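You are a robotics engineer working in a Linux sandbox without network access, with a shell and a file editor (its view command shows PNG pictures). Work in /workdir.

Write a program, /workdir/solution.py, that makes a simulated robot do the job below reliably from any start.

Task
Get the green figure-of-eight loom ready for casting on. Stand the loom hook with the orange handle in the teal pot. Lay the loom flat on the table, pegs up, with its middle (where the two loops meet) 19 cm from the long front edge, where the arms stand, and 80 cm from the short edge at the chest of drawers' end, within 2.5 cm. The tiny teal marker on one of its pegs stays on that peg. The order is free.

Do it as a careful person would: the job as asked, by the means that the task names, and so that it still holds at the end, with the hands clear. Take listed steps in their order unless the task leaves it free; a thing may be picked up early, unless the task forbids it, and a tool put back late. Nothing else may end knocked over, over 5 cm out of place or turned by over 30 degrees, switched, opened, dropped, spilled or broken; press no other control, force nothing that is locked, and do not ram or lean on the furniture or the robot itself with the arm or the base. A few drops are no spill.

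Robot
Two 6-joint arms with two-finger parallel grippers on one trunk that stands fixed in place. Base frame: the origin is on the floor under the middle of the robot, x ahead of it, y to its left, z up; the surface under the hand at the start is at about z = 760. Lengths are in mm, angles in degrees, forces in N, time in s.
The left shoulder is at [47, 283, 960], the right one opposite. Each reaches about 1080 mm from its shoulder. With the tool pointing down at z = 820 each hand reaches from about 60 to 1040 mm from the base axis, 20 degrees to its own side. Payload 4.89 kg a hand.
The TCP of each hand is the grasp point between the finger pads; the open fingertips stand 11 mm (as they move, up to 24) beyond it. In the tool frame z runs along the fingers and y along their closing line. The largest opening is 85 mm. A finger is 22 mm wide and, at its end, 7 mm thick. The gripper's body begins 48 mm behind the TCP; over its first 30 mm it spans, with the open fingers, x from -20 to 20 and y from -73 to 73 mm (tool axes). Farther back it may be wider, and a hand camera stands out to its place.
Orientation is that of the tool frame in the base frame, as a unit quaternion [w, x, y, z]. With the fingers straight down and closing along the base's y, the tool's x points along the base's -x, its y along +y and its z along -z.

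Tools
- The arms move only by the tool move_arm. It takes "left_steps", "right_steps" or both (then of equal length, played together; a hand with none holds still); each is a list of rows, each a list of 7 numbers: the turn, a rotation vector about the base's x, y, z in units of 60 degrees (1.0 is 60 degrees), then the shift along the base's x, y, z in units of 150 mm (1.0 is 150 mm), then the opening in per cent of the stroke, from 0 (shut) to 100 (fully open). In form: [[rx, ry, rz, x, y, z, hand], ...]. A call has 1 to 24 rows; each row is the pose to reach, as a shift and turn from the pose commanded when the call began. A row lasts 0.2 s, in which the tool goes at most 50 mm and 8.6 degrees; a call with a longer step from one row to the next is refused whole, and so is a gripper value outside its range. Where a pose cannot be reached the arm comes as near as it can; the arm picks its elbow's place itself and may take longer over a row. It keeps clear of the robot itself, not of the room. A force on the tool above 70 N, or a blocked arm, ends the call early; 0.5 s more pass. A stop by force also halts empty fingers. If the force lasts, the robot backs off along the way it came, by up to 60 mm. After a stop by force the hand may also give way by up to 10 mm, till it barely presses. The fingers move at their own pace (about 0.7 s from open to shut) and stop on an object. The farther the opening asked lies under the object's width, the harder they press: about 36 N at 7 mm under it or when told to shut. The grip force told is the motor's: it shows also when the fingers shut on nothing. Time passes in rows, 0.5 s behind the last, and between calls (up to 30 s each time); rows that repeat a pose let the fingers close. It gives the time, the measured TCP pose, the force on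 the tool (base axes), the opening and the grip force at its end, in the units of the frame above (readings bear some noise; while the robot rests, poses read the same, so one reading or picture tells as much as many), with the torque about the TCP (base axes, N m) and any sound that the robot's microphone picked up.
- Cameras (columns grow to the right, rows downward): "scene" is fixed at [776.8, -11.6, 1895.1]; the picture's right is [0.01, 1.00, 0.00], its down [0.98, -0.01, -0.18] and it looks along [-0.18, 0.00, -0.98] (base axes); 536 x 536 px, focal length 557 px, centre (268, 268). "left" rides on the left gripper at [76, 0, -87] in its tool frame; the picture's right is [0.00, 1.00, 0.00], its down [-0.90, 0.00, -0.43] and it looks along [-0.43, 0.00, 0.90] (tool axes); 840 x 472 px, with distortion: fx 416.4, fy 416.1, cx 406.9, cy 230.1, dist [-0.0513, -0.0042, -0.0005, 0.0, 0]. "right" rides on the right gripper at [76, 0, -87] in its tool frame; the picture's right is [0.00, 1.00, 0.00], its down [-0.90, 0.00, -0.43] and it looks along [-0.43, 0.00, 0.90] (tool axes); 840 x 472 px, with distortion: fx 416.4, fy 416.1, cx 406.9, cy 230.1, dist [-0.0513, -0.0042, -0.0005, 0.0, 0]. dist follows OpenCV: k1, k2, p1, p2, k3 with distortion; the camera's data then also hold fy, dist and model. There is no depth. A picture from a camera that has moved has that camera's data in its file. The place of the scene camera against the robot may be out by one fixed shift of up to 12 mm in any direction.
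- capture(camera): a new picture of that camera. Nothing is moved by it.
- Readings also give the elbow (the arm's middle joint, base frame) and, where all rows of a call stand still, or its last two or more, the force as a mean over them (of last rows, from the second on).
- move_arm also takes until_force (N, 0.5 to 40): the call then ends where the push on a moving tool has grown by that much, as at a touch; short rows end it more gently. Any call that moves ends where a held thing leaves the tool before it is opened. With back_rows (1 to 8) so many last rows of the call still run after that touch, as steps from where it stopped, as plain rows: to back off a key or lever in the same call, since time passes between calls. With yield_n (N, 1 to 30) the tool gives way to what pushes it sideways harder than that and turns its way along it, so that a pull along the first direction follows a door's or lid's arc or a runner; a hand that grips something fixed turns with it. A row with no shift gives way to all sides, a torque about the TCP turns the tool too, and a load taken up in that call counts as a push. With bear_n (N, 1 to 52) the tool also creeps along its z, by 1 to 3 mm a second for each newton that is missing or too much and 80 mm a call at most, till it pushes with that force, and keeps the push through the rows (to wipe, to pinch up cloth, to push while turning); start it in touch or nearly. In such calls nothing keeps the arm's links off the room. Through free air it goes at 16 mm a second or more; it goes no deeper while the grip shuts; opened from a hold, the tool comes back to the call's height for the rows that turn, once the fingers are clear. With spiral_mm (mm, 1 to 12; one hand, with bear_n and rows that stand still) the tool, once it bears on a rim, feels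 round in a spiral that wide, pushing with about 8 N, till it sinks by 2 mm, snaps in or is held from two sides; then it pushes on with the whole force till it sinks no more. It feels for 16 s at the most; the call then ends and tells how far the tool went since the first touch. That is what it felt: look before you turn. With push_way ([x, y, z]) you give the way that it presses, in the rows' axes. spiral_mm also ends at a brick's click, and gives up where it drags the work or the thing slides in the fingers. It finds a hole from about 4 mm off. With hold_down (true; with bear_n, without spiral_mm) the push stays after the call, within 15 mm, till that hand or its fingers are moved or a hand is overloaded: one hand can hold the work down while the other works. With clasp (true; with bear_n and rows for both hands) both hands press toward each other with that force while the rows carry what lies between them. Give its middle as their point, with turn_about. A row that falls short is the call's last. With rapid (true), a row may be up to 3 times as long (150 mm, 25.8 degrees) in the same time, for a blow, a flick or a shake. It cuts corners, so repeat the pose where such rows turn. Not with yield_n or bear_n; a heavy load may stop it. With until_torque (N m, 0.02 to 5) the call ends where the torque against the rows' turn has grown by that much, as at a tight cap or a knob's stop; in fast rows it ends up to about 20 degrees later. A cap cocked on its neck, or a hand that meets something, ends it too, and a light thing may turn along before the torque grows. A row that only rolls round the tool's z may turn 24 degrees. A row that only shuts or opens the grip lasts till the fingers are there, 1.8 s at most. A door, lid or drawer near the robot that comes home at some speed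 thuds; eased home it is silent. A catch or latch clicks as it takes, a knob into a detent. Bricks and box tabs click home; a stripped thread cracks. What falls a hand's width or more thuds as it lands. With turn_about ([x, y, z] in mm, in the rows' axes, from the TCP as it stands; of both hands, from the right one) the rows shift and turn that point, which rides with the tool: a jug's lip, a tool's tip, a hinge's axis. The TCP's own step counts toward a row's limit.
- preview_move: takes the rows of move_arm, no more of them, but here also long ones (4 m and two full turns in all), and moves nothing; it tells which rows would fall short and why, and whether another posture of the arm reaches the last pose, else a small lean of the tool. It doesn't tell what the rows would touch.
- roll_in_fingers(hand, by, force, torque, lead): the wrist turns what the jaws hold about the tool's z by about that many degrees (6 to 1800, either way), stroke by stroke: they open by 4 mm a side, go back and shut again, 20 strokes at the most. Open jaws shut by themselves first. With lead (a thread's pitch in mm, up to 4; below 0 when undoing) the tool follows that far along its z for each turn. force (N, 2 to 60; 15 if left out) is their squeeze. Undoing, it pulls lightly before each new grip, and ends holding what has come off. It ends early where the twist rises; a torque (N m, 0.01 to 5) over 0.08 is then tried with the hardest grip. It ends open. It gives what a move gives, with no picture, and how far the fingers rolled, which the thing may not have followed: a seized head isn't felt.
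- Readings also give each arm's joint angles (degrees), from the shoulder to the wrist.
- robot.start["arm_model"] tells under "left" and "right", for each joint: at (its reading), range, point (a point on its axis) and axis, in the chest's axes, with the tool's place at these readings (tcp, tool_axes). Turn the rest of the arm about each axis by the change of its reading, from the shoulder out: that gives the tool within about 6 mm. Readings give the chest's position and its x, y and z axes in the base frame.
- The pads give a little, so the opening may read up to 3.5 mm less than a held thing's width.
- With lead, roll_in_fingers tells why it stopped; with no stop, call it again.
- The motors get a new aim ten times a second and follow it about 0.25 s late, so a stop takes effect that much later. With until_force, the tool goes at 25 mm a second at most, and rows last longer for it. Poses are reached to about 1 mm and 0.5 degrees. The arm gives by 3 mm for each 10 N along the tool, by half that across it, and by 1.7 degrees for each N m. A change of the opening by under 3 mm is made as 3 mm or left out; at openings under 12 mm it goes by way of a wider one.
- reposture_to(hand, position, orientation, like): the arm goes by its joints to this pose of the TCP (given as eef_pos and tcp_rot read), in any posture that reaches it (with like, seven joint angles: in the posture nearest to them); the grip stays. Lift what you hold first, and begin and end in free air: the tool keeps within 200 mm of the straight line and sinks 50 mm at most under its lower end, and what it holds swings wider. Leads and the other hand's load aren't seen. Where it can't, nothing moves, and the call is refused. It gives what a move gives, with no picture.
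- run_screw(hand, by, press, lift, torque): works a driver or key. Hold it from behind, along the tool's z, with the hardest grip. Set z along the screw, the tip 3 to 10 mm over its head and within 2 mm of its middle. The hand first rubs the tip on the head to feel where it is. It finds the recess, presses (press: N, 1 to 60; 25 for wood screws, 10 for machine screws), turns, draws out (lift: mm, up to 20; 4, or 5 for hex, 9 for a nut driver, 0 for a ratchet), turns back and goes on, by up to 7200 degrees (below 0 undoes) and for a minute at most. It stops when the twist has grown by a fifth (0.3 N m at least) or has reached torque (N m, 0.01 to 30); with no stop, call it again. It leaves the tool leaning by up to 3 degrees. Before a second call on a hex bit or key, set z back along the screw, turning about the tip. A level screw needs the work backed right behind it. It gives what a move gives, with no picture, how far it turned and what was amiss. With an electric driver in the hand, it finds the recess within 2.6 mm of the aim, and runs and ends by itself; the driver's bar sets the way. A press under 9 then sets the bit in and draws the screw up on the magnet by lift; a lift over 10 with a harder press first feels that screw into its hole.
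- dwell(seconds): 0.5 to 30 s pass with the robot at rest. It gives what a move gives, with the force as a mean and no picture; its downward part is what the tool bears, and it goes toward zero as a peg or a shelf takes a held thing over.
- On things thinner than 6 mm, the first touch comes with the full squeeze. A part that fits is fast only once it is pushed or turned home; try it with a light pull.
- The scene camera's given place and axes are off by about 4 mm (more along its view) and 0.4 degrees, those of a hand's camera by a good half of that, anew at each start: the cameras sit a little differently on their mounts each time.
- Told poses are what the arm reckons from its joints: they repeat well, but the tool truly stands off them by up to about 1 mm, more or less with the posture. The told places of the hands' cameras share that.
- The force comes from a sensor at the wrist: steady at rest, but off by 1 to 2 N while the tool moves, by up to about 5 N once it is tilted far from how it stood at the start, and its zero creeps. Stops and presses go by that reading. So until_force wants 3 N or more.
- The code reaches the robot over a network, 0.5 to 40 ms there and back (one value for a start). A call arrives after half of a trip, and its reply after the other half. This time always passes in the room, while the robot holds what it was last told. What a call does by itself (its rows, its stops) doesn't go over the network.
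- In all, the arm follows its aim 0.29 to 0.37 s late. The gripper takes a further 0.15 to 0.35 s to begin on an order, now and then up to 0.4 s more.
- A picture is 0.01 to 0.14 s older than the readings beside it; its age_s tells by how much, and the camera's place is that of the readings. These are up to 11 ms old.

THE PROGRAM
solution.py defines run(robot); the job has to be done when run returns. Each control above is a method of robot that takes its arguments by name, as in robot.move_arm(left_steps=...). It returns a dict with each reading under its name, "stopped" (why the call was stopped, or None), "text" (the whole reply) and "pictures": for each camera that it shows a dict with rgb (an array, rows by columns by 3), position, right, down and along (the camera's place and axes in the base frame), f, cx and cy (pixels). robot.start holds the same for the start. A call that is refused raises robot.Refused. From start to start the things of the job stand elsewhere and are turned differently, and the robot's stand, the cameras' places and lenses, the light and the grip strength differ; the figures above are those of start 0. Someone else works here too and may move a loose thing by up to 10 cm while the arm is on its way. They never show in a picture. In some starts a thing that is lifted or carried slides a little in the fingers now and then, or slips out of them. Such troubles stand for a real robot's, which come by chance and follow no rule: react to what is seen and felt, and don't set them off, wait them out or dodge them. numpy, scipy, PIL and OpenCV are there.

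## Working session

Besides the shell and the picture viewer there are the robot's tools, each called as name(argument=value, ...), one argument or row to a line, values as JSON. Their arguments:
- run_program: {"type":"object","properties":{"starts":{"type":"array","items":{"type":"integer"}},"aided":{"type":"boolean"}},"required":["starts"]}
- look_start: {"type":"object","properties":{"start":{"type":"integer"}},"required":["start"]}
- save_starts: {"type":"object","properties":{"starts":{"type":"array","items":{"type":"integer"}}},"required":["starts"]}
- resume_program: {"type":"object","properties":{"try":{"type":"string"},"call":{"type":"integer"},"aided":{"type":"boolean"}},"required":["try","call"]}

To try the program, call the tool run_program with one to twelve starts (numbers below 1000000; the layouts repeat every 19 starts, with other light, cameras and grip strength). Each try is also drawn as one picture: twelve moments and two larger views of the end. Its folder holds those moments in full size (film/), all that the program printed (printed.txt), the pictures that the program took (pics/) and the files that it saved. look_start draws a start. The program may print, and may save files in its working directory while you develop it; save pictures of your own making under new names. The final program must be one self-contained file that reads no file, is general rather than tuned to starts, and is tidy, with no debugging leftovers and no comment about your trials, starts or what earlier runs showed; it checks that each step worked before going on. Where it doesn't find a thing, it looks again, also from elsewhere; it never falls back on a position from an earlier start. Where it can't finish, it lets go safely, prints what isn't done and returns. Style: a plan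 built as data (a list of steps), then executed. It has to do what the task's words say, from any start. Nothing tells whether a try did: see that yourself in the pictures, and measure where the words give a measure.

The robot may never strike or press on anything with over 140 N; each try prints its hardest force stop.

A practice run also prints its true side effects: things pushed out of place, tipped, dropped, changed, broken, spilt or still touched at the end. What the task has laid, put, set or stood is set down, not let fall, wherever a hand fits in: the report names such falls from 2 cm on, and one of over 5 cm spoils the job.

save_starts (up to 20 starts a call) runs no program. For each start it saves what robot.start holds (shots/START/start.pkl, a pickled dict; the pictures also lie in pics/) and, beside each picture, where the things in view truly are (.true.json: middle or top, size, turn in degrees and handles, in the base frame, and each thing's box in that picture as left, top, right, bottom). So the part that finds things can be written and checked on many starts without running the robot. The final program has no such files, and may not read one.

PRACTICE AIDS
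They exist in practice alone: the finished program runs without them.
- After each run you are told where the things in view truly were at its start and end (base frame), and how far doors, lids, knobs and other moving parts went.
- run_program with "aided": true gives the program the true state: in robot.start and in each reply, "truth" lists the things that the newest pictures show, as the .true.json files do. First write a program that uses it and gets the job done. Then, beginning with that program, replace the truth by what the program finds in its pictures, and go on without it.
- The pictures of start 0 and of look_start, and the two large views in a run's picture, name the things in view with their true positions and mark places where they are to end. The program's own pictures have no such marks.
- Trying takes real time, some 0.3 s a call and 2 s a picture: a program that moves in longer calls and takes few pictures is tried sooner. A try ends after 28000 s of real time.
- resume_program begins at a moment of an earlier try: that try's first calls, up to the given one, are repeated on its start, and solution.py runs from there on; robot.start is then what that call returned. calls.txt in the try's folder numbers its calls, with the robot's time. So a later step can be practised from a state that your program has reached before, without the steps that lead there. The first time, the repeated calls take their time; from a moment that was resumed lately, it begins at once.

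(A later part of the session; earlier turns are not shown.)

run_program(
  starts=[28,29,30,31,32,33,34,35,36,37],
)

```text
start 28: the program ran to its end; ended at 311 s after 192 calls; force stops 0; side effects: none; picture: runs/008_start28/film.png
truly, at the start (base frame, mm): loom hook middle [880.0, 186.0, 766.0], turned -90.0 degrees; hook pot middle [548.0, -415.0, 808.0], turned 114.0 degrees; serpentine knitting loom middle [792.0, 149.0, 777.0], turned -90.0 degrees; craft table front top [490.0, 150.0, 760.0], turned -90.0 degrees; ring stitch marker middle [645.0, -185.0, 761.0], turned -90.0 degrees; knitted swatch middle [743.0, -313.0, 765.0], its own corners [[640.0, -218.0, 765.0], [642.0, -405.0, 765.0], [840.0, -403.0, 765.0], [837.0, -216.0, 765.0]], 100% lying open; ring stitch marker middle [690.0, -172.0, 761.0], turned -60.0 degrees; coil stitch marker middle [655.0, -134.0, 761.0], turned -90.0 degrees; oval stitch marker middle [654.0, -133.0, 761.0], turned -93.0 degrees; ring stitch marker middle [735.0, -178.0, 761.0], turned -30.0 degrees
truly, at the end (base frame, mm): loom hook middle [551.0, -433.0, 829.0], turned -80.0 degrees; hook pot middle [548.0, -415.0, 808.0], turned 114.0 degrees; serpentine knitting loom middle [548.0, 148.0, 777.0], turned -107.0 degrees; craft table front top [490.0, 150.0, 760.0], turned -90.0 degrees
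truly, parts that move: yarn scale tare button slides from 0 (shut) to 2 (open) mm: -0 at the start, -0 to -0 on the way, -0 at the end; spot key slides from 0 (shut) to 1 (open) mm: -0 at the start, -0 to -0 on the way, -0 at the end; lamp key slides from 0 (shut) to 1 (open) mm: -0 at the start, -0 to -0 on the way, -0 at the end; reset key slides from 0 (shut) to 1 (open) mm: -0 at the start, -0 to -0 on the way, -0 at the end; count key slides from 0 (shut) to 1 (open) mm: -0 at the start, -0 to -0 on the way, -0 at the end
lay the loom in its place: a move was stopped: stopped in row 8 (left hand): the held thing left the tool; the commanded pose is now the measured one
lay the loom in its place: a move was stopped: stopped in row 9 (left hand): the held thing left the tool; the commanded pose is now the measured one
stand the hook in the pot: a move was stopped: stopped in row 9 (left hand): the held thing left the tool; the commanded pose is now the measured one
stand the hook in the pot: a move was stopped: stopped in row 4 (left hand): the held thing left the tool; the commanded pose is now the measured one
stand the hook in the pot: the hook is not in the hand
stand the hook in the pot: a move was stopped: stopped in row 4 (left hand): the held thing left the tool; the commanded pose is now the measured one
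Done.

start 29: the program ran to its end; ended at 125 s after 71 calls; force stops 0; side effects: none; picture: runs/008_start29/film.png
truly, at the start (base frame, mm): loom hook middle [780.0, 136.0, 766.0], turned -90.0 degrees; hook pot middle [358.0, -439.0, 808.0], turned -104.0 degrees; serpentine knitting loom middle [692.0, 99.0, 777.0], turned -90.0 degrees; craft table front top [390.0, 100.0, 760.0], turned -90.0 degrees; ring stitch marker middle [635.0, -228.0, 761.0], turned -30.0 degrees; ring stitch marker middle [590.0, -222.0, 761.0], turned -60.0 degrees; ring stitch marker middle [545.0, -235.0, 761.0], turned -90.0 degrees; coil stitch marker middle [555.0, -183.0, 761.0], turned -90.0 degrees; oval stitch marker middle [554.0, -183.0, 761.0], turned -93.0 degrees; knitted swatch middle [643.0, -363.0, 765.0], its own corners [[540.0, -268.0, 765.0], [542.0, -455.0, 765.0], [740.0, -453.0, 765.0], [737.0, -266.0, 765.0]], 100% lying open; spot key middle [815.0, -229.0, 773.0], slid to -0.0 (shut 0.0, open 1.0); lamp key middle [822.0, -208.0, 773.0], slid to -0.0 (shut 0.0, open 1.0); lamp remote middle [823.0, -203.0, 766.0], turned -110.0 degrees; coil stitch marker middle [638.0, 15.0, 772.0], turned -90.0 degrees
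truly, at the end (base frame, mm): loom hook middle [359.0, -458.0, 830.0], turned -92.0 degrees; hook pot middle [358.0, -439.0, 808.0], turned -104.0 degrees; serpentine knitting loom middle [451.0, 102.0, 777.0], turned -107.0 degrees; craft table front top [390.0, 100.0, 760.0], turned -90.0 degrees; yarn scale tare button middle [564.0, -640.0, 779.0], slid to -0.0 (shut 0.0, open 2.0); reset key middle [585.0, 561.0, 777.0], slid to -0.0 (shut 0.0, open 1.0); count key middle [600.0, 578.0, 777.0], slid to -0.0 (shut 0.0, open 1.0); row counter middle [610.0, 570.0, 768.0], turned -97.0 degrees
truly, parts that move: spot key slides from 0 (shut) to 1 (open) mm: -0 at the start, -0 to -0 on the way, -0 at the end; lamp key slides from 0 (shut) to 1 (open) mm: -0 at the start, -0 to -0 on the way, -0 at the end; yarn scale tare button slides from 0 (shut) to 2 (open) mm: -0 at the start, -0 to -0 on the way, -0 at the end; reset key slides from 0 (shut) to 1 (open) mm: -0 at the start, -0 to -0 on the way, -0 at the end; count key slides from 0 (shut) to 1 (open) mm: -0 at the start, -0 to -0 on the way, -0 at the end
Done.

start 30: the program ran to its end; ended at 121 s after 71 calls; force stops 0; side effects: none; picture: runs/008_start30/film.png
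truly, at the start (base frame, mm): loom hook middle [780.0, 186.0, 766.0], turned -90.0 degrees; hook pot middle [384.0, -410.0, 808.0], turned 159.0 degrees; serpentine knitting loom middle [692.0, 149.0, 777.0], turned -90.0 degrees; craft table front top [390.0, 150.0, 760.0], turned -90.0 degrees; ring stitch marker middle [545.0, -185.0, 761.0], turned -90.0 degrees; ring stitch marker middle [590.0, -172.0, 761.0], turned -60.0 degrees; coil stitch marker middle [555.0, -133.0, 761.0], turned -90.0 degrees; oval stitch marker middle [554.0, -133.0, 761.0], turned -93.0 degrees; ring stitch marker middle [635.0, -178.0, 761.0], turned -30.0 degrees; knitted swatch middle [643.0, -313.0, 765.0], its own corners [[540.0, -218.0, 765.0], [542.0, -405.0, 765.0], [740.0, -403.0, 765.0], [737.0, -216.0, 765.0]], 100% lying open; spot key middle [815.0, -179.0, 773.0], slid to -0.0 (shut 0.0, open 1.0); lamp key middle [822.0, -158.0, 773.0], slid to -0.0 (shut 0.0, open 1.0); coil stitch marker middle [638.0, 65.0, 772.0], turned -90.0 degrees; lamp remote middle [823.0, -153.0, 766.0], turned -110.0 degrees; yarn needle middle [608.0, 555.0, 762.0], turned 6.0 degrees
truly, at the end (base frame, mm): loom hook middle [382.0, -430.0, 830.0], turned -90.0 degrees; hook pot middle [384.0, -410.0, 808.0], turned 159.0 degrees; serpentine knitting loom middle [452.0, 152.0, 777.0], turned -107.0 degrees; craft table front top [390.0, 150.0, 760.0], turned -90.0 degrees; yarn scale tare button middle [564.0, -590.0, 779.0], slid to -0.0 (shut 0.0, open 2.0); reset key middle [585.0, 611.0, 777.0], slid to -0.0 (shut 0.0, open 1.0); count key middle [600.0, 628.0, 777.0], slid to -0.0 (shut 0.0, open 1.0); row counter middle [610.0, 620.0, 768.0], turned -97.0 degrees
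truly, parts that move: spot key slides from 0 (shut) to 1 (open) mm: -0 at the start, -0 to -0 on the way, -0 at the end; lamp key slides from 0 (shut) to 1 (open) mm: -0 at the start, -0 to -0 on the way, -0 at the end; yarn scale tare button slides from 0 (shut) to 2 (open) mm: -0 at the start, -0 to -0 on the way, -0 at the end; reset key slides from 0 (shut) to 1 (open) mm: -0 at the start, -0 to -0 on the way, -0 at the end; count key slides from 0 (shut) to 1 (open) mm: -0 at the start, -0 to -0 on the way, -0 at the end
Done.

start 31: the program ran to its end; ended at 154 s after 90 calls; force stops 0; side effects: none; picture: runs/008_start31/film.png
truly, at the start (base frame, mm): loom hook middle [830.0, 186.0, 766.0], turned -90.0 degrees; hook pot middle [406.0, -241.0, 808.0], turned 42.0 degrees; serpentine knitting loom middle [742.0, 150.0, 777.0], turned -90.0 degrees; craft table front top [440.0, 150.0, 760.0], turned -90.0 degrees; ring stitch marker middle [595.0, -185.0, 761.0], turned -90.0 degrees; coil stitch marker middle [605.0, -133.0, 761.0], turned -90.0 degrees; oval stitch marker middle [604.0, -133.0, 761.0], turned -93.0 degrees; ring stitch marker middle [640.0, -172.0, 761.0], turned -60.0 degrees; ring stitch marker middle [685.0, -178.0, 761.0], turned -30.0 degrees; knitted swatch middle [694.0, -313.0, 765.0], its own corners [[590.0, -218.0, 765.0], [592.0, -405.0, 765.0], [790.0, -403.0, 765.0], [787.0, -216.0, 765.0]], 100% lying open; yarn needle middle [658.0, 555.0, 762.0], turned 6.0 degrees; reset key middle [635.0, 612.0, 777.0], slid to -0.0 (shut 0.0, open 1.0); count key middle [650.0, 628.0, 777.0], slid to -0.0 (shut 0.0, open 1.0); row counter middle [660.0, 620.0, 768.0], turned -97.0 degrees
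truly, at the end (base frame, mm): loom hook middle [412.0, -261.0, 831.0], turned -84.0 degrees; hook pot middle [406.0, -241.0, 808.0], turned 42.0 degrees; serpentine knitting loom middle [499.0, 145.0, 777.0], turned -107.0 degrees; craft table front top [440.0, 150.0, 760.0], turned -90.0 degrees; yarn scale tare button middle [614.0, -590.0, 779.0], slid to -0.0 (shut 0.0, open 2.0); reset key middle [635.0, 612.0, 777.0], slid to -0.0 (shut 0.0, open 1.0)
truly, parts that move: reset key slides from 0 (shut) to 1 (open) mm: -0 at the start, -0 to -0 on the way, -0 at the end; count key slides from 0 (shut) to 1 (open) mm: -0 at the start, -0 to -0 on the way, -0 at the end; yarn scale tare button slides from 0 (shut) to 2 (open) mm: -0 at the start, -0 to -0 on the way, -0 at the end; spot key slides from 0 (shut) to 1 (open) mm: -0 at the start, -0 to -0 on the way, -0 at the end; lamp key slides from 0 (shut) to 1 (open) mm: -0 at the start, -0 to -0 on the way, -0 at the end
lay the loom in its place: a move was stopped: stopped in row 8 (left hand): the held thing left the tool; the commanded pose is now the measured one
Done.

start 32: the program ran to its end; ended at 123 s after 72 calls; force stops 0; side effects: none; picture: runs/008_start32/film.png
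truly, at the start (base frame, mm): loom hook middle [830.0, 136.0, 766.0], turned -90.0 degrees; hook pot middle [362.0, -343.0, 808.0], turned 171.0 degrees; serpentine knitting loom middle [742.0, 99.0, 777.0], turned -90.0 degrees; craft table front top [440.0, 100.0, 760.0], turned -90.0 degrees; ring stitch marker middle [640.0, -222.0, 761.0], turned -60.0 degrees; ring stitch marker middle [595.0, -235.0, 761.0], turned -90.0 degrees; ring stitch marker middle [685.0, -228.0, 761.0], turned -30.0 degrees; coil stitch marker middle [605.0, -184.0, 761.0], turned -90.0 degrees; oval stitch marker middle [604.0, -183.0, 761.0], turned -93.0 degrees; knitted swatch middle [693.0, -363.0, 765.0], its own corners [[590.0, -268.0, 765.0], [592.0, -455.0, 765.0], [790.0, -453.0, 765.0], [787.0, -266.0, 765.0]], 100% lying open; spot key middle [865.0, -229.0, 773.0], slid to -0.0 (shut 0.0, open 1.0); lamp key middle [872.0, -208.0, 773.0], slid to -0.0 (shut 0.0, open 1.0); lamp remote middle [873.0, -203.0, 766.0], turned -110.0 degrees; coil stitch marker middle [688.0, 15.0, 772.0], turned -90.0 degrees
truly, at the end (base frame, mm): loom hook middle [367.0, -364.0, 830.0], turned -92.0 degrees; hook pot middle [362.0, -343.0, 808.0], turned 171.0 degrees; serpentine knitting loom middle [504.0, 101.0, 777.0], turned -108.0 degrees; craft table front top [440.0, 100.0, 760.0], turned -90.0 degrees; yarn scale tare button middle [614.0, -640.0, 779.0], slid to -0.0 (shut 0.0, open 2.0)
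truly, parts that move: spot key slides from 0 (shut) to 1 (open) mm: -0 at the start, -0 to -0 on the way, -0 at the end; lamp key slides from 0 (shut) to 1 (open) mm: -0 at the start, -0 to -0 on the way, -0 at the end; yarn scale tare button slides from 0 (shut) to 2 (open) mm: -0 at the start, -0 to -0 on the way, -0 at the end; reset key slides from 0 (shut) to 1 (open) mm: -0 at the start, -0 to -0 on the way, -0 at the end; count key slides from 0 (shut) to 1 (open) mm: -0 at the start, -0 to -0 on the way, -0 at the end
Done.

start 33: the program ran to its end; ended at 116 s after 66 calls; force stops 0; side effects: none; picture: runs/008_start33/film.png
truly, at the start (base frame, mm): loom hook middle [880.0, 186.0, 766.0], turned -90.0 degrees; hook pot middle [515.0, -442.0, 808.0], turned -179.0 degrees; serpentine knitting loom middle [792.0, 149.0, 777.0], turned -90.0 degrees; craft table front top [490.0, 150.0, 760.0], turned -90.0 degrees; ring stitch marker middle [645.0, -185.0, 761.0], turned -90.0 degrees; coil stitch marker middle [655.0, -134.0, 761.0], turned -90.0 degrees; oval stitch marker middle [654.0, -133.0, 761.0], turned -93.0 degrees; ring stitch marker middle [690.0, -172.0, 761.0], turned -60.0 degrees; ring stitch marker middle [735.0, -178.0, 761.0], turned -30.0 degrees; knitted swatch middle [743.0, -313.0, 765.0], its own corners [[640.0, -218.0, 765.0], [642.0, -405.0, 765.0], [840.0, -403.0, 765.0], [837.0, -216.0, 765.0]], 100% lying open
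truly, at the end (base frame, mm): loom hook middle [522.0, -460.0, 829.0], turned -81.0 degrees; hook pot middle [515.0, -442.0, 808.0], turned -179.0 degrees; serpentine knitting loom middle [551.0, 150.0, 777.0], turned -107.0 degrees; craft table front top [490.0, 150.0, 760.0], turned -90.0 degrees
truly, parts that move: yarn scale tare button slides from 0 (shut) to 2 (open) mm: -0 at the start, -0 to -0 on the way, -0 at the end; spot key slides from 0 (shut) to 1 (open) mm: -0 at the start, -0 to -0 on the way, -0 at the end; lamp key slides from 0 (shut) to 1 (open) mm: -0 at the start, -0 to -0 on the way, -0 at the end; reset key slides from 0 (shut) to 1 (open) mm: -0 at the start, -0 to -0 on the way, -0 at the end; count key slides from 0 (shut) to 1 (open) mm: -0 at the start, -0 to -0 on the way, -0 at the end
Done.

start 34: the program ran to its end; ended at 149 s after 90 calls; force stops 0; side effects: none; picture: runs/008_start34/film.png
truly, at the start (base frame, mm): loom hook middle [830.0, 136.0, 766.0], turned -90.0 degrees; hook pot middle [470.0, -482.0, 808.0], turned -105.0 degrees; serpentine knitting loom middle [742.0, 99.0, 777.0], turned -90.0 degrees; craft table front top [440.0, 100.0, 760.0], turned -90.0 degrees; ring stitch marker middle [595.0, -235.0, 761.0], turned -90.0 degrees; coil stitch marker middle [605.0, -184.0, 761.0], turned -90.0 degrees; oval stitch marker middle [604.0, -183.0, 761.0], turned -93.0 degrees; ring stitch marker middle [640.0, -222.0, 761.0], turned -60.0 degrees; ring stitch marker middle [685.0, -228.0, 761.0], turned -30.0 degrees; knitted swatch middle [693.0, -363.0, 765.0], its own corners [[590.0, -268.0, 765.0], [592.0, -455.0, 765.0], [790.0, -453.0, 765.0], [787.0, -266.0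, 765.0]], 100% lying open
truly, at the end (base frame, mm): loom hook middle [473.0, -501.0, 829.0], turned -86.0 degrees; hook pot middle [470.0, -482.0, 808.0], turned -105.0 degrees; serpentine knitting loom middle [504.0, 100.0, 777.0], turned -108.0 degrees; craft table front top [440.0, 100.0, 760.0], turned -90.0 degrees; yarn scale tare button middle [614.0, -640.0, 779.0], slid to -0.0 (shut 0.0, open 2.0)
truly, parts that move: yarn scale tare button slides from 0 (shut) to 2 (open) mm: -0 at the start, -0 to -0 on the way, -0 at the end; spot key slides from 0 (shut) to 1 (open) mm: -0 at the start, -0 to -0 on the way, -0 at the end; lamp key slides from 0 (shut) to 1 (open) mm: -0 at the start, -0 to -0 on the way, -0 at the end; reset key slides from 0 (shut) to 1 (open) mm: -0 at the start, -0 to -0 on the way, -0 at the end; count key slides from 0 (shut) to 1 (open) mm: -0 at the start, -0 to -0 on the way, -0 at the end
stand the hook in the pot: a move was stopped: stopped in row 9 (left hand): the held thing left the tool; the commanded pose is now the measured one
Done.

start 35: the program ran to its end; ended at 116 s after 66 calls; force stops 0; side effects: none; picture: runs/008_start35/film.png
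truly, at the start (base frame, mm): loom hook middle [880.0, 186.0, 766.0], turned -90.0 degrees; hook pot middle [488.0, -228.0, 808.0], turned 5.0 degrees; serpentine knitting loom middle [792.0, 149.0, 777.0], turned -90.0 degrees; craft table front top [490.0, 150.0, 760.0], turned -90.0 degrees; ring stitch marker middle [645.0, -185.0, 761.0], turned -90.0 degrees; ring stitch marker middle [690.0, -172.0, 761.0], turned -60.0 degrees; coil stitch marker middle [655.0, -134.0, 761.0], turned -90.0 degrees; oval stitch marker middle [654.0, -133.0, 761.0], turned -93.0 degrees; knitted swatch middle [743.0, -313.0, 765.0], its own corners [[640.0, -218.0, 765.0], [642.0, -405.0, 765.0], [840.0, -403.0, 765.0], [837.0, -216.0, 765.0]], 100% lying open; ring stitch marker middle [735.0, -178.0, 761.0], turned -30.0 degrees
truly, at the end (base frame, mm): loom hook middle [497.0, -246.0, 830.0], turned -76.0 degrees; hook pot middle [488.0, -228.0, 808.0], turned 5.0 degrees; serpentine knitting loom middle [552.0, 152.0, 777.0], turned -107.0 degrees; craft table front top [490.0, 150.0, 760.0], turned -90.0 degrees
truly, parts that move: yarn scale tare button slides from 0 (shut) to 2 (open) mm: -0 at the start, -0 to -0 on the way, -0 at the end; spot key slides from 0 (shut) to 1 (open) mm: -0 at the start, -0 to -0 on the way, -0 at the end; lamp key slides from 0 (shut) to 1 (open) mm: -0 at the start, -0 to -0 on the way, -0 at the end; reset key slides from 0 (shut) to 1 (open) mm: -0 at the start, -0 to -0 on the way, -0 at the end; count key slides from 0 (shut) to 1 (open) mm: -0 at the start, -0 to -0 on the way, -0 at the end
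Done.

start 36: the program ran to its end; ended at 297 s after 377 calls; force stops 0; side effects: none; picture: runs/008_start36/film.png
truly, at the start (base frame, mm): loom hook middle [830.0, 186.0, 766.0], turned -90.0 degrees; hook pot middle [355.0, -242.0, 808.0], turned -126.0 degrees; serpentine knitting loom middle [742.0, 149.0, 777.0], turned -90.0 degrees; craft table front top [440.0, 150.0, 760.0], turned -90.0 degrees; ring stitch marker middle [595.0, -185.0, 761.0], turned -90.0 degrees; ring stitch marker middle [640.0, -172.0, 761.0], turned -60.0 degrees; ring stitch marker middle [685.0, -178.0, 761.0], turned -30.0 degrees; coil stitch marker middle [605.0, -134.0, 761.0], turned -90.0 degrees; oval stitch marker middle [604.0, -133.0, 761.0], turned -93.0 degrees; knitted swatch middle [693.0, -313.0, 765.0], its own corners [[590.0, -218.0, 765.0], [592.0, -405.0, 765.0], [790.0, -403.0, 765.0], [787.0, -216.0, 765.0]], 100% lying open; spot key middle [865.0, -179.0, 773.0], slid to -0.0 (shut 0.0, open 1.0); lamp key middle [872.0, -158.0, 773.0], slid to -0.0 (shut 0.0, open 1.0); lamp remote middle [873.0, -153.0, 766.0], turned -110.0 degrees; coil stitch marker middle [688.0, 65.0, 772.0], turned -90.0 degrees
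truly, at the end (base frame, mm): loom hook middle [430.0, -245.0, 765.0], turned -125.0 degrees; hook pot middle [391.0, -220.0, 808.0], turned -137.0 degrees; serpentine knitting loom middle [504.0, 151.0, 777.0], turned -108.0 degrees; craft table front top [440.0, 150.0, 760.0], turned -90.0 degrees; yarn scale tare button middle [614.0, -590.0, 779.0], slid to -0.0 (shut 0.0, open 2.0); reset key middle [635.0, 611.0, 777.0], slid to -0.0 (shut 0.0, open 1.0)
truly, parts that move: spot key slides from 0 (shut) to 1 (open) mm: -0 at the start, -0 to -0 on the way, -0 at the end; lamp key slides from 0 (shut) to 1 (open) mm: -0 at the start, -0 to -0 on the way, -0 at the end; yarn scale tare button slides from 0 (shut) to 2 (open) mm: -0 at the start, -0 to -0 on the way, -0 at the end; reset key slides from 0 (shut) to 1 (open) mm: -0 at the start, -0 to -0 on the way, -0 at the end; count key slides from 0 (shut) to 1 (open) mm: -0 at the start, -0 to -0 on the way, -0 at the end
lay the loom in its place: a move was stopped: stopped in row 5 (right hand): the held thing left the tool; the commanded pose is now the measured one
stand the hook in the pot: a move was stopped: stopped in row 8 (left hand): the held thing left the tool; the commanded pose is now the measured one
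stand the hook in the pot: a finger came down on something beside the hook
stand the hook in the pot: the hook's place could not be made out
stand the hook in the pot: the hook's place could not be made out
stand the hook in the pot: the hook's place could not be made out
stand the hook in the pot: the hook's place could not be made out
stand the hook in the pot: the hook's place could not be made out
stand the hook in the pot: the hook's place could not be made out
Not done: stand the hook in the pot; see that the loom is still in its place

start 37: the program ran to its end; ended at 121 s after 69 calls; force stops 0; side effects: none; picture: runs/008_start37/film.png
truly, at the start (base frame, mm): loom hook middle [780.0, 236.0, 766.0], turned -90.0 degrees; hook pot middle [363.0, -379.0, 808.0], turned 135.0 degrees; serpentine knitting loom middle [692.0, 200.0, 777.0], turned -90.0 degrees; craft table front top [390.0, 200.0, 760.0], turned -90.0 degrees; ring stitch marker middle [545.0, -135.0, 761.0], turned -90.0 degrees; ring stitch marker middle [590.0, -122.0, 761.0], turned -60.0 degrees; coil stitch marker middle [555.0, -83.0, 761.0], turned -90.0 degrees; oval stitch marker middle [554.0, -83.0, 761.0], turned -93.0 degrees; ring stitch marker middle [635.0, -128.0, 761.0], turned -30.0 degrees; knitted swatch middle [644.0, -263.0, 765.0], its own corners [[540.0, -168.0, 765.0], [542.0, -355.0, 765.0], [740.0, -353.0, 765.0], [737.0, -166.0, 765.0]], 100% lying open; yarn needle middle [608.0, 605.0, 762.0], turned 6.0 degrees; spot key middle [815.0, -129.0, 773.0], slid to -0.0 (shut 0.0, open 1.0); lamp key middle [823.0, -108.0, 773.0], slid to -0.0 (shut 0.0, open 1.0); lamp remote middle [823.0, -103.0, 766.0], turned -110.0 degrees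; coil stitch marker middle [638.0, 115.0, 772.0], turned -90.0 degrees; reset key middle [585.0, 662.0, 777.0], slid to -0.0 (shut 0.0, open 1.0)
truly, at the end (base frame, mm): loom hook middle [360.0, -395.0, 830.0], turned -83.0 degrees; hook pot middle [362.0, -379.0, 808.0], turned 135.0 degrees; serpentine knitting loom middle [454.0, 205.0, 777.0], turned -108.0 degrees; craft table front top [390.0, 200.0, 760.0], turned -90.0 degrees; reset key middle [585.0, 662.0, 777.0], slid to -0.0 (shut 0.0, open 1.0); count key middle [600.0, 678.0, 777.0], slid to -0.0 (shut 0.0, open 1.0); yarn scale tare button middle [564.0, -540.0, 779.0], slid to -0.0 (shut 0.0, open 2.0); row counter middle [610.0, 670.0, 768.0], turned -97.0 degrees; yarn needle middle [608.0, 605.0, 762.0], turned 6.0 degrees
truly, parts that move: spot key slides from 0 (shut) to 1 (open) mm: -0 at the start, -0 to -0 on the way, -0 at the end; lamp key slides from 0 (shut) to 1 (open) mm: -0 at the start, -0 to -0 on the way, -0 at the end; reset key slides from 0 (shut) to 1 (open) mm: -0 at the start, -0 to -0 on the way, -0 at the end; yarn scale tare button slides from 0 (shut) to 2 (open) mm: -0 at the start, -0 to -0 on the way, -0 at the end; count key slides from 0 (shut) to 1 (open) mm: -0 at the start, -0 to -0 on the way, -0 at the end
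Done.
```

```bash
cd /workdir && awk '/== find_hook/{f=1} f' runs/008_start36/log.txt | grep -v "shaft\|preview" | cut -c1-330 | head -90
```

```text
== find_hook t 49.6
   #34 t52.2 l[800.  208.7 994.4] w85.2 F[-0.5 -0.1 -0.2]   
   #35 capture {'camera': 'left'}
   -> None goal [503.2 152.6] loom [504.6 149.2  89.7] place [503.2 152.6  89.9] pot [ 353.5 -241.5] handle [828.6 256.3 765.5 802.1 162.8 765.5] hold None
== hover_over_hook t 52.2
   #36 t55.5 r[ 430.5 -660.9 1169.6] w85.2 F[ 0.1  0.2 -0.1]   
   #39 t59.9 l[748.8 212.7 874.3] w85.2 F[-0.1  0.2  0.4] r[ 429.9 -659.2 1170.5] w85.2 F[0.4 0.4 0.3]   
   #40 capture {'camera': 'left'}
   #41 t61.0 l[811.1 194.9 873.8] w85.2 F[-0.8  0.6 -0.3]   
   #42 capture {'camera': 'left'}
   tri [825.2 256.4 771.5]
   tri [799.  163.8 771.2]
   -> None goal [503.2 152.6] loom [504.6 149.2  89.7] place [503.2 152.6  89.9] pot [ 353.5 -241.5] handle [825.2 256.4 771.5 799.  163.8 771.2] hold ('left', array([71.1,  0. , 58.6]), np.float64(25.9), array([ 800.9,  170.5,  793. , -105.8,   26. ]), -86)
== grip_hook t 61.0
   #43 t62.5 l[801.3 170.8 833.5] w37.9 F[-0.9  1.1  0.2]   
   #44 t65.2 l[800.9 170.6 796. ] w37.9 F[-0.7  0.5  0.6] 5.0  
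   #45 t68.0 l[800.8 169.9 788.8] w37.9 F[-0.6  0.8  0. ] 4.0  
   #46 t69.7 l[800.7 169.9 788.8] w11.5 F[-0.2  0.6  0.2]   
   #47 t71.1 l[800.4 170.  810.4] w11.5 F[-0.7  0.7 -1.6]   
   -> None goal [503.2 152.6] loom [504.6 149.2  89.7] place [503.2 152.6  89.9] pot [ 353.5 -241.5] handle [825.2 256.4 771.5 799.  163.8 771.2] hold ('left', array([71.1,  0. , 58.6]), np.float64(25.9), array([ 800.9,  170.5,  793. , -105.8,   26. ]), -86)
== carry_hook t 71.1
   #49 t76.2 l[ 526.3 -110.4  905.3] w11.2 F[ 0.4 -0.5 -0.3]   
   #50 t78.3 l[ 412.1 -183.7  975.3] w0.0 F[ 0.1 -1.  -0.2]  stopped in row 8 (left hand): the held thing left the tool; the commanded pose is now the measured one 
   !! Setback('a move was stopped: stopped in row 8 (left hand): the held thing left the tool; the commanded pose is now the measured one')
   #51 t80.0 l[ 412.4 -183.6  975.5] w25.9 F[ 0.4 -1.1 -0.1]   
   #52 t80.8 l[ 412.4 -183.6  975.5] w25.9 F[ 0.5 -1.   0. ]   
   #53 t82.7 l[ 412.4 -183.6  975.5] w85.2 F[ 0.2 -1.2 -0.3]   
== hook_in_pot t 82.7
   #55 t88.6 l[ 429.5  659.2 1169.9] w85.2 F[ 0.6  0.  -0.3] r[ 324.1 -241.4 1044.9] w85.2 F[ 0.3 -0.2  0.1]   
   #56 t89.4 l[ 430.8  659.8 1170.2] w85.2 F[-0.5 -0.3 -0.1] r[ 324.1 -241.3 1044.9] w85.2 F[ 0.3 -0.5  0.1]   
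   #57 capture {'camera': 'right'}
   pot [ 353.5 -241.5]
   -> False goal [503.2 152.6] loom [504.6 149.2  89.7] place [503.2 152.6  89.9] pot [ 353.5 -241.5] handle [825.2 256.4 771.5 799.  163.8 771.2] hold ('left', array([71.1,  0. , 58.6]), np.float64(25.9), array([ 800.9,  170.5,  793. , -105.8,   26. ]), -86)
== find_hook t 89.4
   #59 t94.6 l[795.2 211.  995.1] w85.2 F[-0.6  0.  -0.2]   
   #60 capture {'camera': 'left'}
   #62 t96.3 l[ 718.4  249.8 1014.7] w85.2 F[-0.1 -0.2 -0.7]   
   #63 capture {'camera': 'left'}
   #65 t98.7 l[830.2 160.5 986.6] w85.2 F[-0.5  0.2  0.6]   
   #66 capture {'camera': 'left'}
   #68 t101.1 l[ 667.   150.4 1126.2] w85.2 F[-0.2  0.  -0.2]   
   #69 capture {'camera': 'left'}
   #71 t103.4 r[ 520.8 -350.4 1111.7] w85.2 F[ 0.1 -0.2 -0.4]   
   #72 capture {'camera': 'right'}
   -> None goal [503.2 152.6] loom [504.6 149.2  89.7] place [503.2 152.6  89.9] pot [ 353.5 -241.5] handle [ 467.8 -186.5  765.5  410.1 -260.   765.5] hold ('left', array([71.1,  0. , 58.6]), np.float64(25.9), array([ 800.9,  170.5,  793. , -105.8,   26. ]), -86)
== hover_over_hook t 103.4
   #73 t107.3 l[ 429.9  659.9 1169.4] w85.2 F[-0.1 -0.5 -0.3]   
   #78 t112.4 l[ 429.9  659.4 1170.6] w85.2 F[-0.1 -0.4  0.2] r[ 378.6 -195.2  873.9] w85.2 F[ 0.3 -0.1 -0.1]   
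   #79 capture {'camera': 'right'}
   #80 t113.5 r[ 429.5 -234.8  873.7] w85.2 F[ 0.3  0.2 -0.2]   
   #81 capture {'camera': 'right'}
   tri [ 469.3 -184.7  761.5]
   tri [ 410.4 -260.   761.6]
   -> None goal [503.2 152.6] loom [504.6 149.2  89.7] place [503.2 152.6  89.9] pot [ 353.5 -241.5] handle [ 469.4 -184.6  765.5  411.5 -258.6  765.5] hold ('right', array([71.1, -0. , 58.8]), np.float64(26.0), array([ 415.1, -254. ,  787.2, -128.1,   26. ]), 101)
== grip_hook t 113.5
   #82 t115.0 r[ 412.1 -252.7  838.5] w47.2 F[-10.3   3.3  36. ]   
   #83 t115.9 r[ 413.7 -253.5  838.1] w41.5 F[0.3 1.1 0.3] 5.0 stopped in row 2 (right hand): the force on the tool changed by as much as was asked; the commanded pose now lies on the row's lin 
   !! Setback('a finger came down on something beside the hook')
   #84 t117.3 r[ 413.  -253.4  970.3] w38.4 F[ 0.2  0.1 -0.5]   
   #85 t119.2 r[ 413.1 -253.3  970.2] w85.2 F[ 0.2  0.3 -0.6]   
== hook_in_pot t 119.2
   #87 t123.8 r[ 324.6 -241.9 1044.4] w85.2 F[ 0.5  0.  -0.4]   
   #88 capture {'camera': 'right'}
   pot [ 389. -220.]
   -> False goal [503.2 152.6] loom [504.6 149.2  89.7] place [503.2 152.6  89.9] pot [ 389. -220.] handle [ 469.4 -184.6  765.5  411.5 -258.6  765.5] hold ('right', array([71.1, -0. , 58.8]), np.float64(26.0), array([ 415.1, -254. ,  787.2, -128.1,   26. ]), 101)
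== find_hook t 123.8
   #90 t125.7 r[ 423.5 -221.5  994.6] w85.2 F[ 0.3 -0.3  0. ]   
   #91 capture {'camera': 'right'}
   #93 t127.4 r[ 346.8 -181.8 1015.3] w85.2 F[0.5 0.2 0.1]   
   #94 capture {'camera': 'right'}
   #96 t129.3 r[ 458.9 -272.1  986.2] w85.2 F[ 0.5 -0.4  0. ]   
   #97 capture {'camera': 'right'}
   -> None goal [503.2 152.6] loom [504.6 149.2  89.7] place [503.2 152.6  89.9] pot [ 389. -220.] handle [ 467.2 -186.3  765.5  412.  -262.2  765.5] hold ('right', array([71.1, -0. , 58.8]), np.float64(26.0), array([ 415.1, -254. ,  787.2, -128.1,   26. ]), 101)
== hover_over_hook t 129.3
   #98 t130.7 l[ 430.   659.5 1170.4] w85.2 F[0.2 0.  0. ]   
   #103 t135.6 l[ 430.2  660.4 1169.4] w85.2 F[ 0.  -0.2 -0.4] r[ 377.6 -197.9  873.7] w85.2 F[ 0.3 -0.1  0.1]   
   #104 capture {'camera': 'right'}
   #105 t136.6 r[ 431.6 -236.5  874.1] w85.2 F[ 0.1  0.4 -0.2]   
   #106 capture {'camera': 'right'}
   #112 t139.0 l[ 429.9  659.8 1170.1] w85.2 F[ 0.  -0.1 -0.3] r[ 380.8 -193.   873.9] w85.2 F[ 0.7 -0.2  0. ]   
   #113 capture {'camera': 'right'}
   #114 t140.1 r[ 431.6 -234.1  874.4] w85.2 F[-0.1  0.1  0. ]   
   #115 capture {'camera': 'right'}
   #121 t142.5 l[ 430.   659.7 1170. ] w85.2 F[-0.1  0.7 -0.5] r[ 380.7 -192.6  873.4] w85.2 F[0.3 0.  0.1]   
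   #122 capture {'camera': 'right'}
   #123 t143.6 r[ 432.1 -233.3  874. ] w85.2 F[ 0.  -0.1  0.2]   
   #124 capture {'camera': 'right'}
   #130 t145.9 l[ 430.3  660.7 1170. ] w85.2 F[ 0.1 -0.2 -0.4] r[ 380.4 -193.3  873.6] w85.2 F[ 0.3 -0.1  0.4]   
   #131 capture {'camera': 'right'}
   #132 t147.1 r[ 431.5 -233.6  873.5] w85.2 F[ 0.2  0.3 -0.1]   
```

View /workdir/runs/008_start36/film.png

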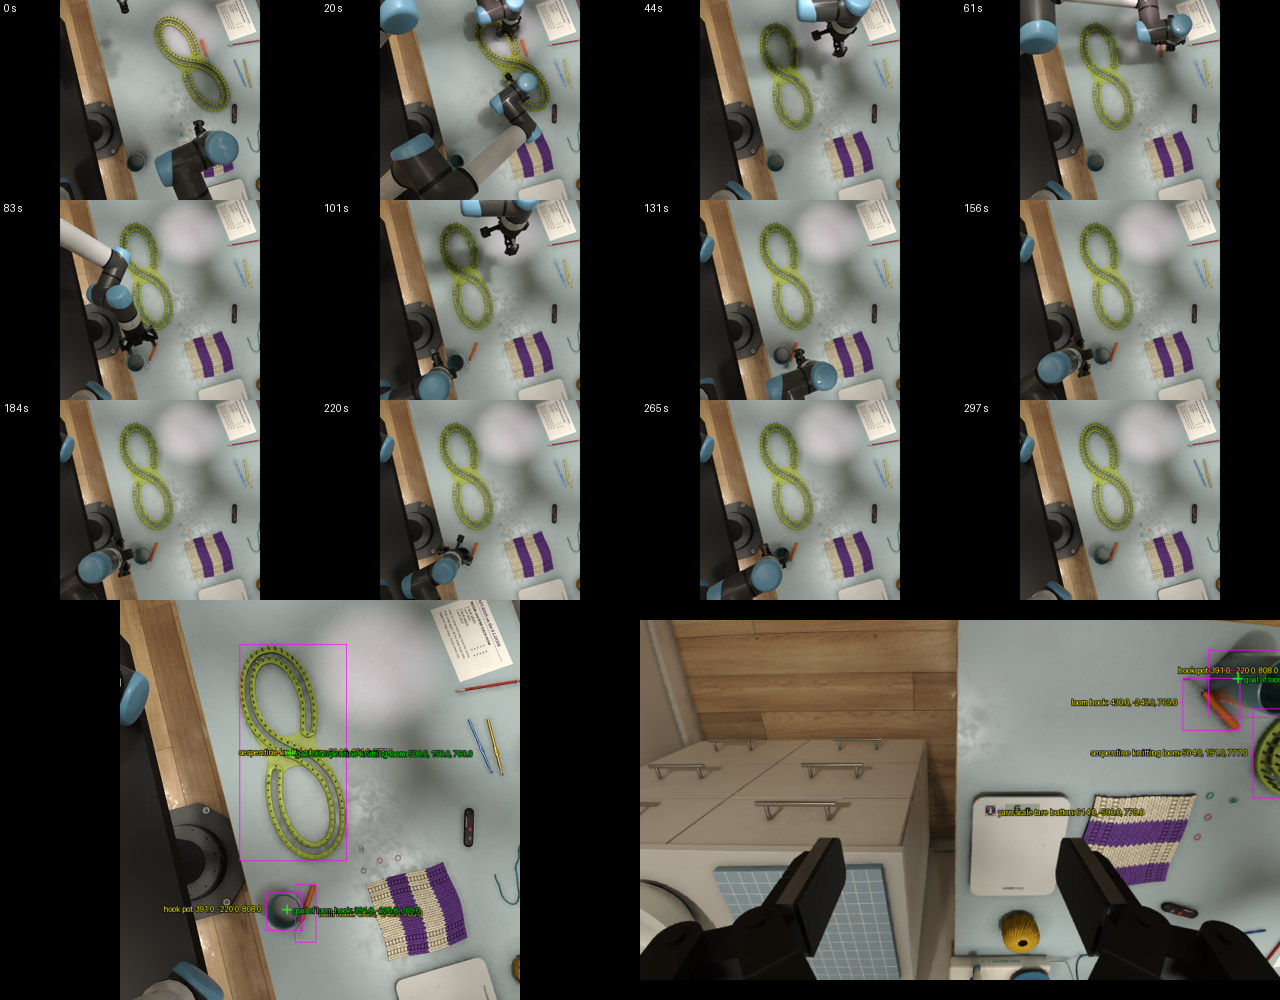

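```bash
cd /workdir && for s in 28 34; do echo "=== $s"; awk '/== find_hook/{f=1} f' runs/008_start$s/log.txt | grep -v "shaft\|preview\|capture\|^   ->" | grep -A12 "== grip_hook" | grep -v "^--" | cut -c1-150 | awk '/== (hook_in_pot|seat_hook)/{skip=1} /== grip_hook/{skip=0} !skip'; done; grep -h "tri \[" runs/008_start*/log.txt | awk '{print $NF}' | tr -d ']' | sort -n | tr '\n' ' '; echo; for s in 28 29 30 31 32 33 34 35 37; do awk '/== seat_hook/{f=1} /== release_hook/{f=0} f' runs/008_start$s/log.txt | grep "pot \[\|held\|pot None\|3.0 " | grep -v "^   ->" | cut -c1-70 | tr '\n' '|'; echo; done
```

```text
=== 28
== grip_hook t 125.3
   #76 t126.8 l[857.3 171.  827.7] w38.1 F[-0.5 -1.1 -0.3]   
   #77 t129.5 l[856.8 170.3 791.2] w38.1 F[-0.9 -1.2  0.2] 5.0  
   #78 t132.7 l[857.3 171.2 785.4] w38.1 F[-0.7 -0.6  0.9] 4.0 stopped in row 12 (left hand): the force on the tool changed by as much as was asked; t
   #79 t133.6 l[856.7 171.4 786.7] w38.1 F[-0.7 -0.9 -0.3]   
   #80 t135.2 l[856.7 171.4 786.8] w12.9 F[-0.7 -0.6  0.1]   
   #81 t136.7 l[857.3 171.1 809. ] w12.9 F[-0.8 -0.7 -0.8]   
== carry_hook t 136.7
   #83 t139.1 l[835.6 142.3 919.4] w0.0 F[-0.1  0.5 -0.4]  stopped in row 9 (left hand): the held thing left the tool; the commanded pose is now the m
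   !! Setback('a move was stopped: stopped in row 9 (left hand): the held thing left the tool; the commanded pose is now the measured one')
   #84 t140.7 l[835.7 142.2 919.3] w26.1 F[ 0.2  0.8 -0.4]   
   #85 t141.8 l[835.8 141.9 969.5] w26.1 F[-0.1  0.5 -0.6]   
   #86 t143.7 l[835.8 141.9 970.2] w85.2 F[-0.3  0.6 -0.2]   
== grip_hook t 158.7
   #100 t160.3 l[811.8 169.3 826.2] w38.1 F[-0.4 -0.7 -0.4]   
   #101 t162.8 l[811.3 169.6 792. ] w38.1 F[-0.4 -1.   0.2] 5.0  
   #102 t166.1 l[811.1 168.4 785.3] w38.1 F[-0.9 -1.1  0.7] 4.0 stopped in row 13 (left hand): the force on the tool changed by as much as was asked; 
   #103 t166.9 l[810.9 168.8 786.7] w38.1 F[-0.1 -1.   0. ]   
   #104 t168.4 l[810.9 168.8 786.9] w12.9 F[-0.5 -0.8 -0.1]   
   #105 t170.0 l[810.9 168.5 808.8] w0.0 F[-1.  -0.9 -0.5]  stopped in row 4 (left hand): the held thing left the tool; the commanded pose is now the 
   !! Setback('a move was stopped: stopped in row 4 (left hand): the held thing left the tool; the commanded pose is now the measured one')
   #106 t171.7 l[810.9 168.5 808.8] w26.1 F[-1.  -1.2 -0.8]   
   #107 t173.2 l[810.5 168.5 970.2] w26.1 F[-0.5 -0.9 -0.7]   
   #108 t175.1 l[810.5 168.5 970.2] w85.2 F[-0.4 -0.8 -0.6]   
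== grip_hook t 190.5
   #122 t192.0 l[807.  168.  827.4] w38.1 F[-0.5 -0.7 -0.3]   
   #123 t194.7 l[807.5 167.1 791.5] w38.1 F[-0.5 -1.  -0.3] 5.0  
   #124 t197.7 l[807.6 167.2 785.3] w38.1 F[-0.8 -0.9  0.6] 4.0 stopped in row 12 (left hand): the force on the tool changed by as much as was asked; 
   #125 t198.6 l[807.7 167.1 787.1] w38.1 F[-1.1 -0.6 -0.1]   
   #126 t200.2 l[807.7 167.1 787.2] w0.0 F[-0.9 -0.9 -0.3]   
   !! Setback('the hook is not in the hand')
   #127 t201.7 l[807.7 167.1 787.2] w26.1 F[-1.1 -0.8 -0.1]   
   #128 t203.5 l[807.5 167.6 969.7] w26.1 F[-0.9 -1.1 -0.3]   
   #129 t205.4 l[807.6 167.8 969.9] w85.2 F[-0.7 -1.1  0. ]   
== grip_hook t 220.8
   #143 t222.3 l[859.8 217.7 827.3] w38.1 F[-0.5 -0.8  0.1]   
   #144 t225.0 l[859.5 217.9 790.9] w38.1 F[-0.9 -1.3  0.1] 5.0  
   #145 t228.0 l[859.7 218.1 785.2] w38.1 F[-0.6 -1.   0.6] 4.0 stopped in row 11 (left hand): the force on the tool changed by as much as was asked; 
   #146 t228.9 l[859.5 218.  786.9] w38.1 F[-0.7 -1.   0. ]   
   #147 t230.4 l[859.5 218.  787. ] w12.9 F[-0.7 -0.8 -0.3]   
   #148 t232.2 l[859.5 218.  809.4] w0.0 F[-0.6 -0.8 -0.7]  stopped in row 4 (left hand): the held thing left the tool; the commanded pose is now the 
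   !! Setback('a move was stopped: stopped in row 4 (left hand): the held thing left the tool; the commanded pose is now the measured one')
   #149 t233.8 l[859.5 218.1 809.3] w26.1 F[-0.5 -0.8 -0.7]   
   #150 t235.5 l[859.5 218.  969.9] w26.1 F[-1.3 -0.8 -0.6]   
   #151 t237.4 l[859.5 217.9 970.2] w85.2 F[-1.2 -1.1 -0.5]   
== grip_hook t 253.0
   #165 t255.2 l[854.9 216.5 827.8] w38.1 F[-0.7 -0.8  0. ]   
   #166 t257.9 l[854.6 215.6 790.8] w38.1 F[-0.6 -0.9  0.1] 5.0  
   #167 t260.7 l[854.7 215.6 785.1] w38.1 F[-0.6 -0.6  0.3] 4.0 stopped in row 11 (left hand): the force on the tool changed by as much as was asked; 
   #168 t261.5 l[854.6 215.9 786.6] w38.1 F[-0.4 -1.  -0.4]   
   #169 t263.2 l[854.6 215.9 786.8] w12.9 F[-0.7 -1.  -0.3]   
   #170 t264.7 l[854.9 215.9 808.7] w12.9 F[-0.6 -0.8 -0.7]   
== carry_hook t 264.7
   #172 t269.9 l[ 634.6 -200.6  843.4] w12.3 F[-0.2  0.5 -0.4]   
   #173 t274.7 l[ 548.7 -412.5  977. ] w12.3 F[ 0.4  1.8 -0.3]   
=== 34
== grip_hook t 56.8
   #39 t59.1 l[810.  117.1 827. ] w37.6 F[ 1.  -0.3 -0.3]   
   #40 t61.6 l[809.9 116.9 790.9] w37.6 F[ 1.2  0.  -0.3] 5.0  
   #41 t64.5 l[809.6 117.1 785.6] w37.6 F[ 1.  -0.3  0. ] 4.0 stopped in row 11 (left hand): the force on the tool changed by as much as was asked; th
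   #42 t65.4 l[809.6 117.  787.1] w37.6 F[ 0.7 -0.4 -0.3]   
   #43 t67.1 l[809.8 116.8 787.3] w12.4 F[ 1.  -0.1 -0.9]   
   #44 t68.6 l[809.2 117.2 808.9] w12.4 F[ 0.5 -0.1 -0.8]   
== carry_hook t 68.6
   #46 t70.9 l[792.5  97.9 918.6] w0.0 F[ 0.3  1.1 -0.3]  stopped in row 9 (left hand): the held thing left the tool; the commanded pose is now the me
   !! Setback('a move was stopped: stopped in row 9 (left hand): the held thing left the tool; the commanded pose is now the measured one')
   #47 t72.4 l[792.4  97.7 918.7] w26.0 F[0.4 1.4 0.4]   
   #48 t73.5 l[792.3  97.7 970.1] w26.0 F[-0.8  0.8  0. ]   
   #49 t75.4 l[792.3  97.6 970.2] w85.2 F[-0.6  0.7  0.4]   
== grip_hook t 90.3
   #63 t92.6 l[787.9 109.1 827.7] w38.0 F[ 1.  -1.1  0. ]   
   #64 t95.3 l[788.4 109.3 790.6] w38.0 F[ 0.8 -0.5 -0.5] 5.0  
   #65 t98.2 l[788.1 108.2 785.5] w38.0 F[0.5 0.1 0.1] 4.0 stopped in row 11 (left hand): the force on the tool changed by as much as was asked; the c
   #66 t99.2 l[788.4 108.1 787.4] w38.0 F[ 0.3 -0.2  0.1]   
   #67 t100.9 l[788.4 108.1 787.5] w12.4 F[ 0.6 -0.1  0. ]   
   #68 t102.4 l[788.1 108.4 809.3] w12.4 F[ 1.4  0.9 -1.2]   
== carry_hook t 102.4
   #70 t107.6 l[ 632.3 -180.4  949.7] w12.4 F[-0.5  2.9  0. ]   
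   #71 t111.5 l[ 471.9 -480.5  976.5] w12.4 F[-0.7  3.4  0.8]   
 761.2 761.4 761.5 761.6 762.2 762.6 762.7 762.7 762.8 762.8 763.1 763.1 763.1 763.2 763.4 764.2 764.5 764.6 764.7 764.8 764.9 765.1 765.3 765.4 765.7 766.1 766.3 766.3 766.4 771.2 771.5 
   pot [ 550.5 -415. ]|   held (array([65.4, -0. , 59.4]), np.float64(27.7))|   #179 t286.8 l[ 549.4 -409.9  858.8] w12.3 F[0.5 1.1 0.6] 3.0 stoppe|   pot [ 550.5 -415. ]|
   pot [ 355.5 -439. ]|   held (array([71.5, -0. , 58.5]), np.float64(26.4))|   #57 t96.6 l[ 355.7 -436.3  855.9] w12.5 F[1.9 0.8 4.1] 3.0 stopped |   pot [ 355. -438.]|
   pot [ 378.5 -409.5]|   held (array([72.8,  0. , 56.1]), np.float64(26.0))|   #57 t93.8 l[ 378.6 -408.6  856.2] w12.4 F[ 0.2  1.7 -0.3] 3.0 stopp|   pot [ 380. -409.]|
   pot [ 408.  -239.5]|   held (array([77.5,  0. , 63.4]), np.float64(26.3))|   pot [ 408.  -239.5]|   held (array([78.4, -0. , 63.7]), np.float64(26.3))|   #75 t127.3 l[ 407.8 -238.1  860.1] w12.3 F[2.3 0.6 1.6] 3.0  |   #76 t128.4 l[ 407.3 -238.7  859.6] w12.3 F[ 2.1 -0.2  2.7] 3.0 stop|   pot [ 408.  -239.5]|
   #48 preview ['right_steps'] right hand would fall short: row 2, 3 (|   pot [ 366.5 -343. ]|   held (array([81.4, -0. , 62.2]), np.float64(24.7))|   pot [ 366. -343.]|   held (array([81. , -0. , 61.9]), np.float64(24.7))|   #57 t94.5 l[ 365.9 -342.   860.8] w12.5 F[ 0.7  1.1 -0.4] 3.0  |   #58 t95.9 l[ 365.9 -342.   858.5] w12.5 F[1.3 0.6 0.7] 3.0 stopped |   pot [ 366.  -342.5]|
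   pot [ 517.5 -440.5]|   held (array([69.7,  0. , 56.3]), np.float64(25.7))|   #53 t92.3 l[ 516.8 -436.8  854.6] w12.8 F[-1.2 -1.8  0.1] 3.0 stopp|   pot [ 517.5 -440.5]|
   pot [ 474.  -481.5]|   held (array([69.9,  0. , 62.5]), np.float64(28.5))|   #77 t124.3 l[ 473.9 -479.1  859.5] w12.4 F[0.1 2.2 1.6] 3.0 stopped|   pot [ 473.5 -481.5]|
   pot [ 492. -225.]|   held (array([72.1, -0. , 55.8]), np.float64(24.2))|   #53 t93.2 l[ 491.  -221.4  856.1] w12.8 F[-1.1 -0.3  1.3] 3.0 stopp|   pot [ 491. -226.]|
   pot [ 358.  -376.5]|   held (array([67.9,  0. , 53.6]), np.float64(24.1))|   #55 t94.3 l[ 357.7 -371.5  858.5] w11.5 F[-2.6 -1.4  0.5] 3.0 stopp|   pot [ 357.5 -376. ]|
```

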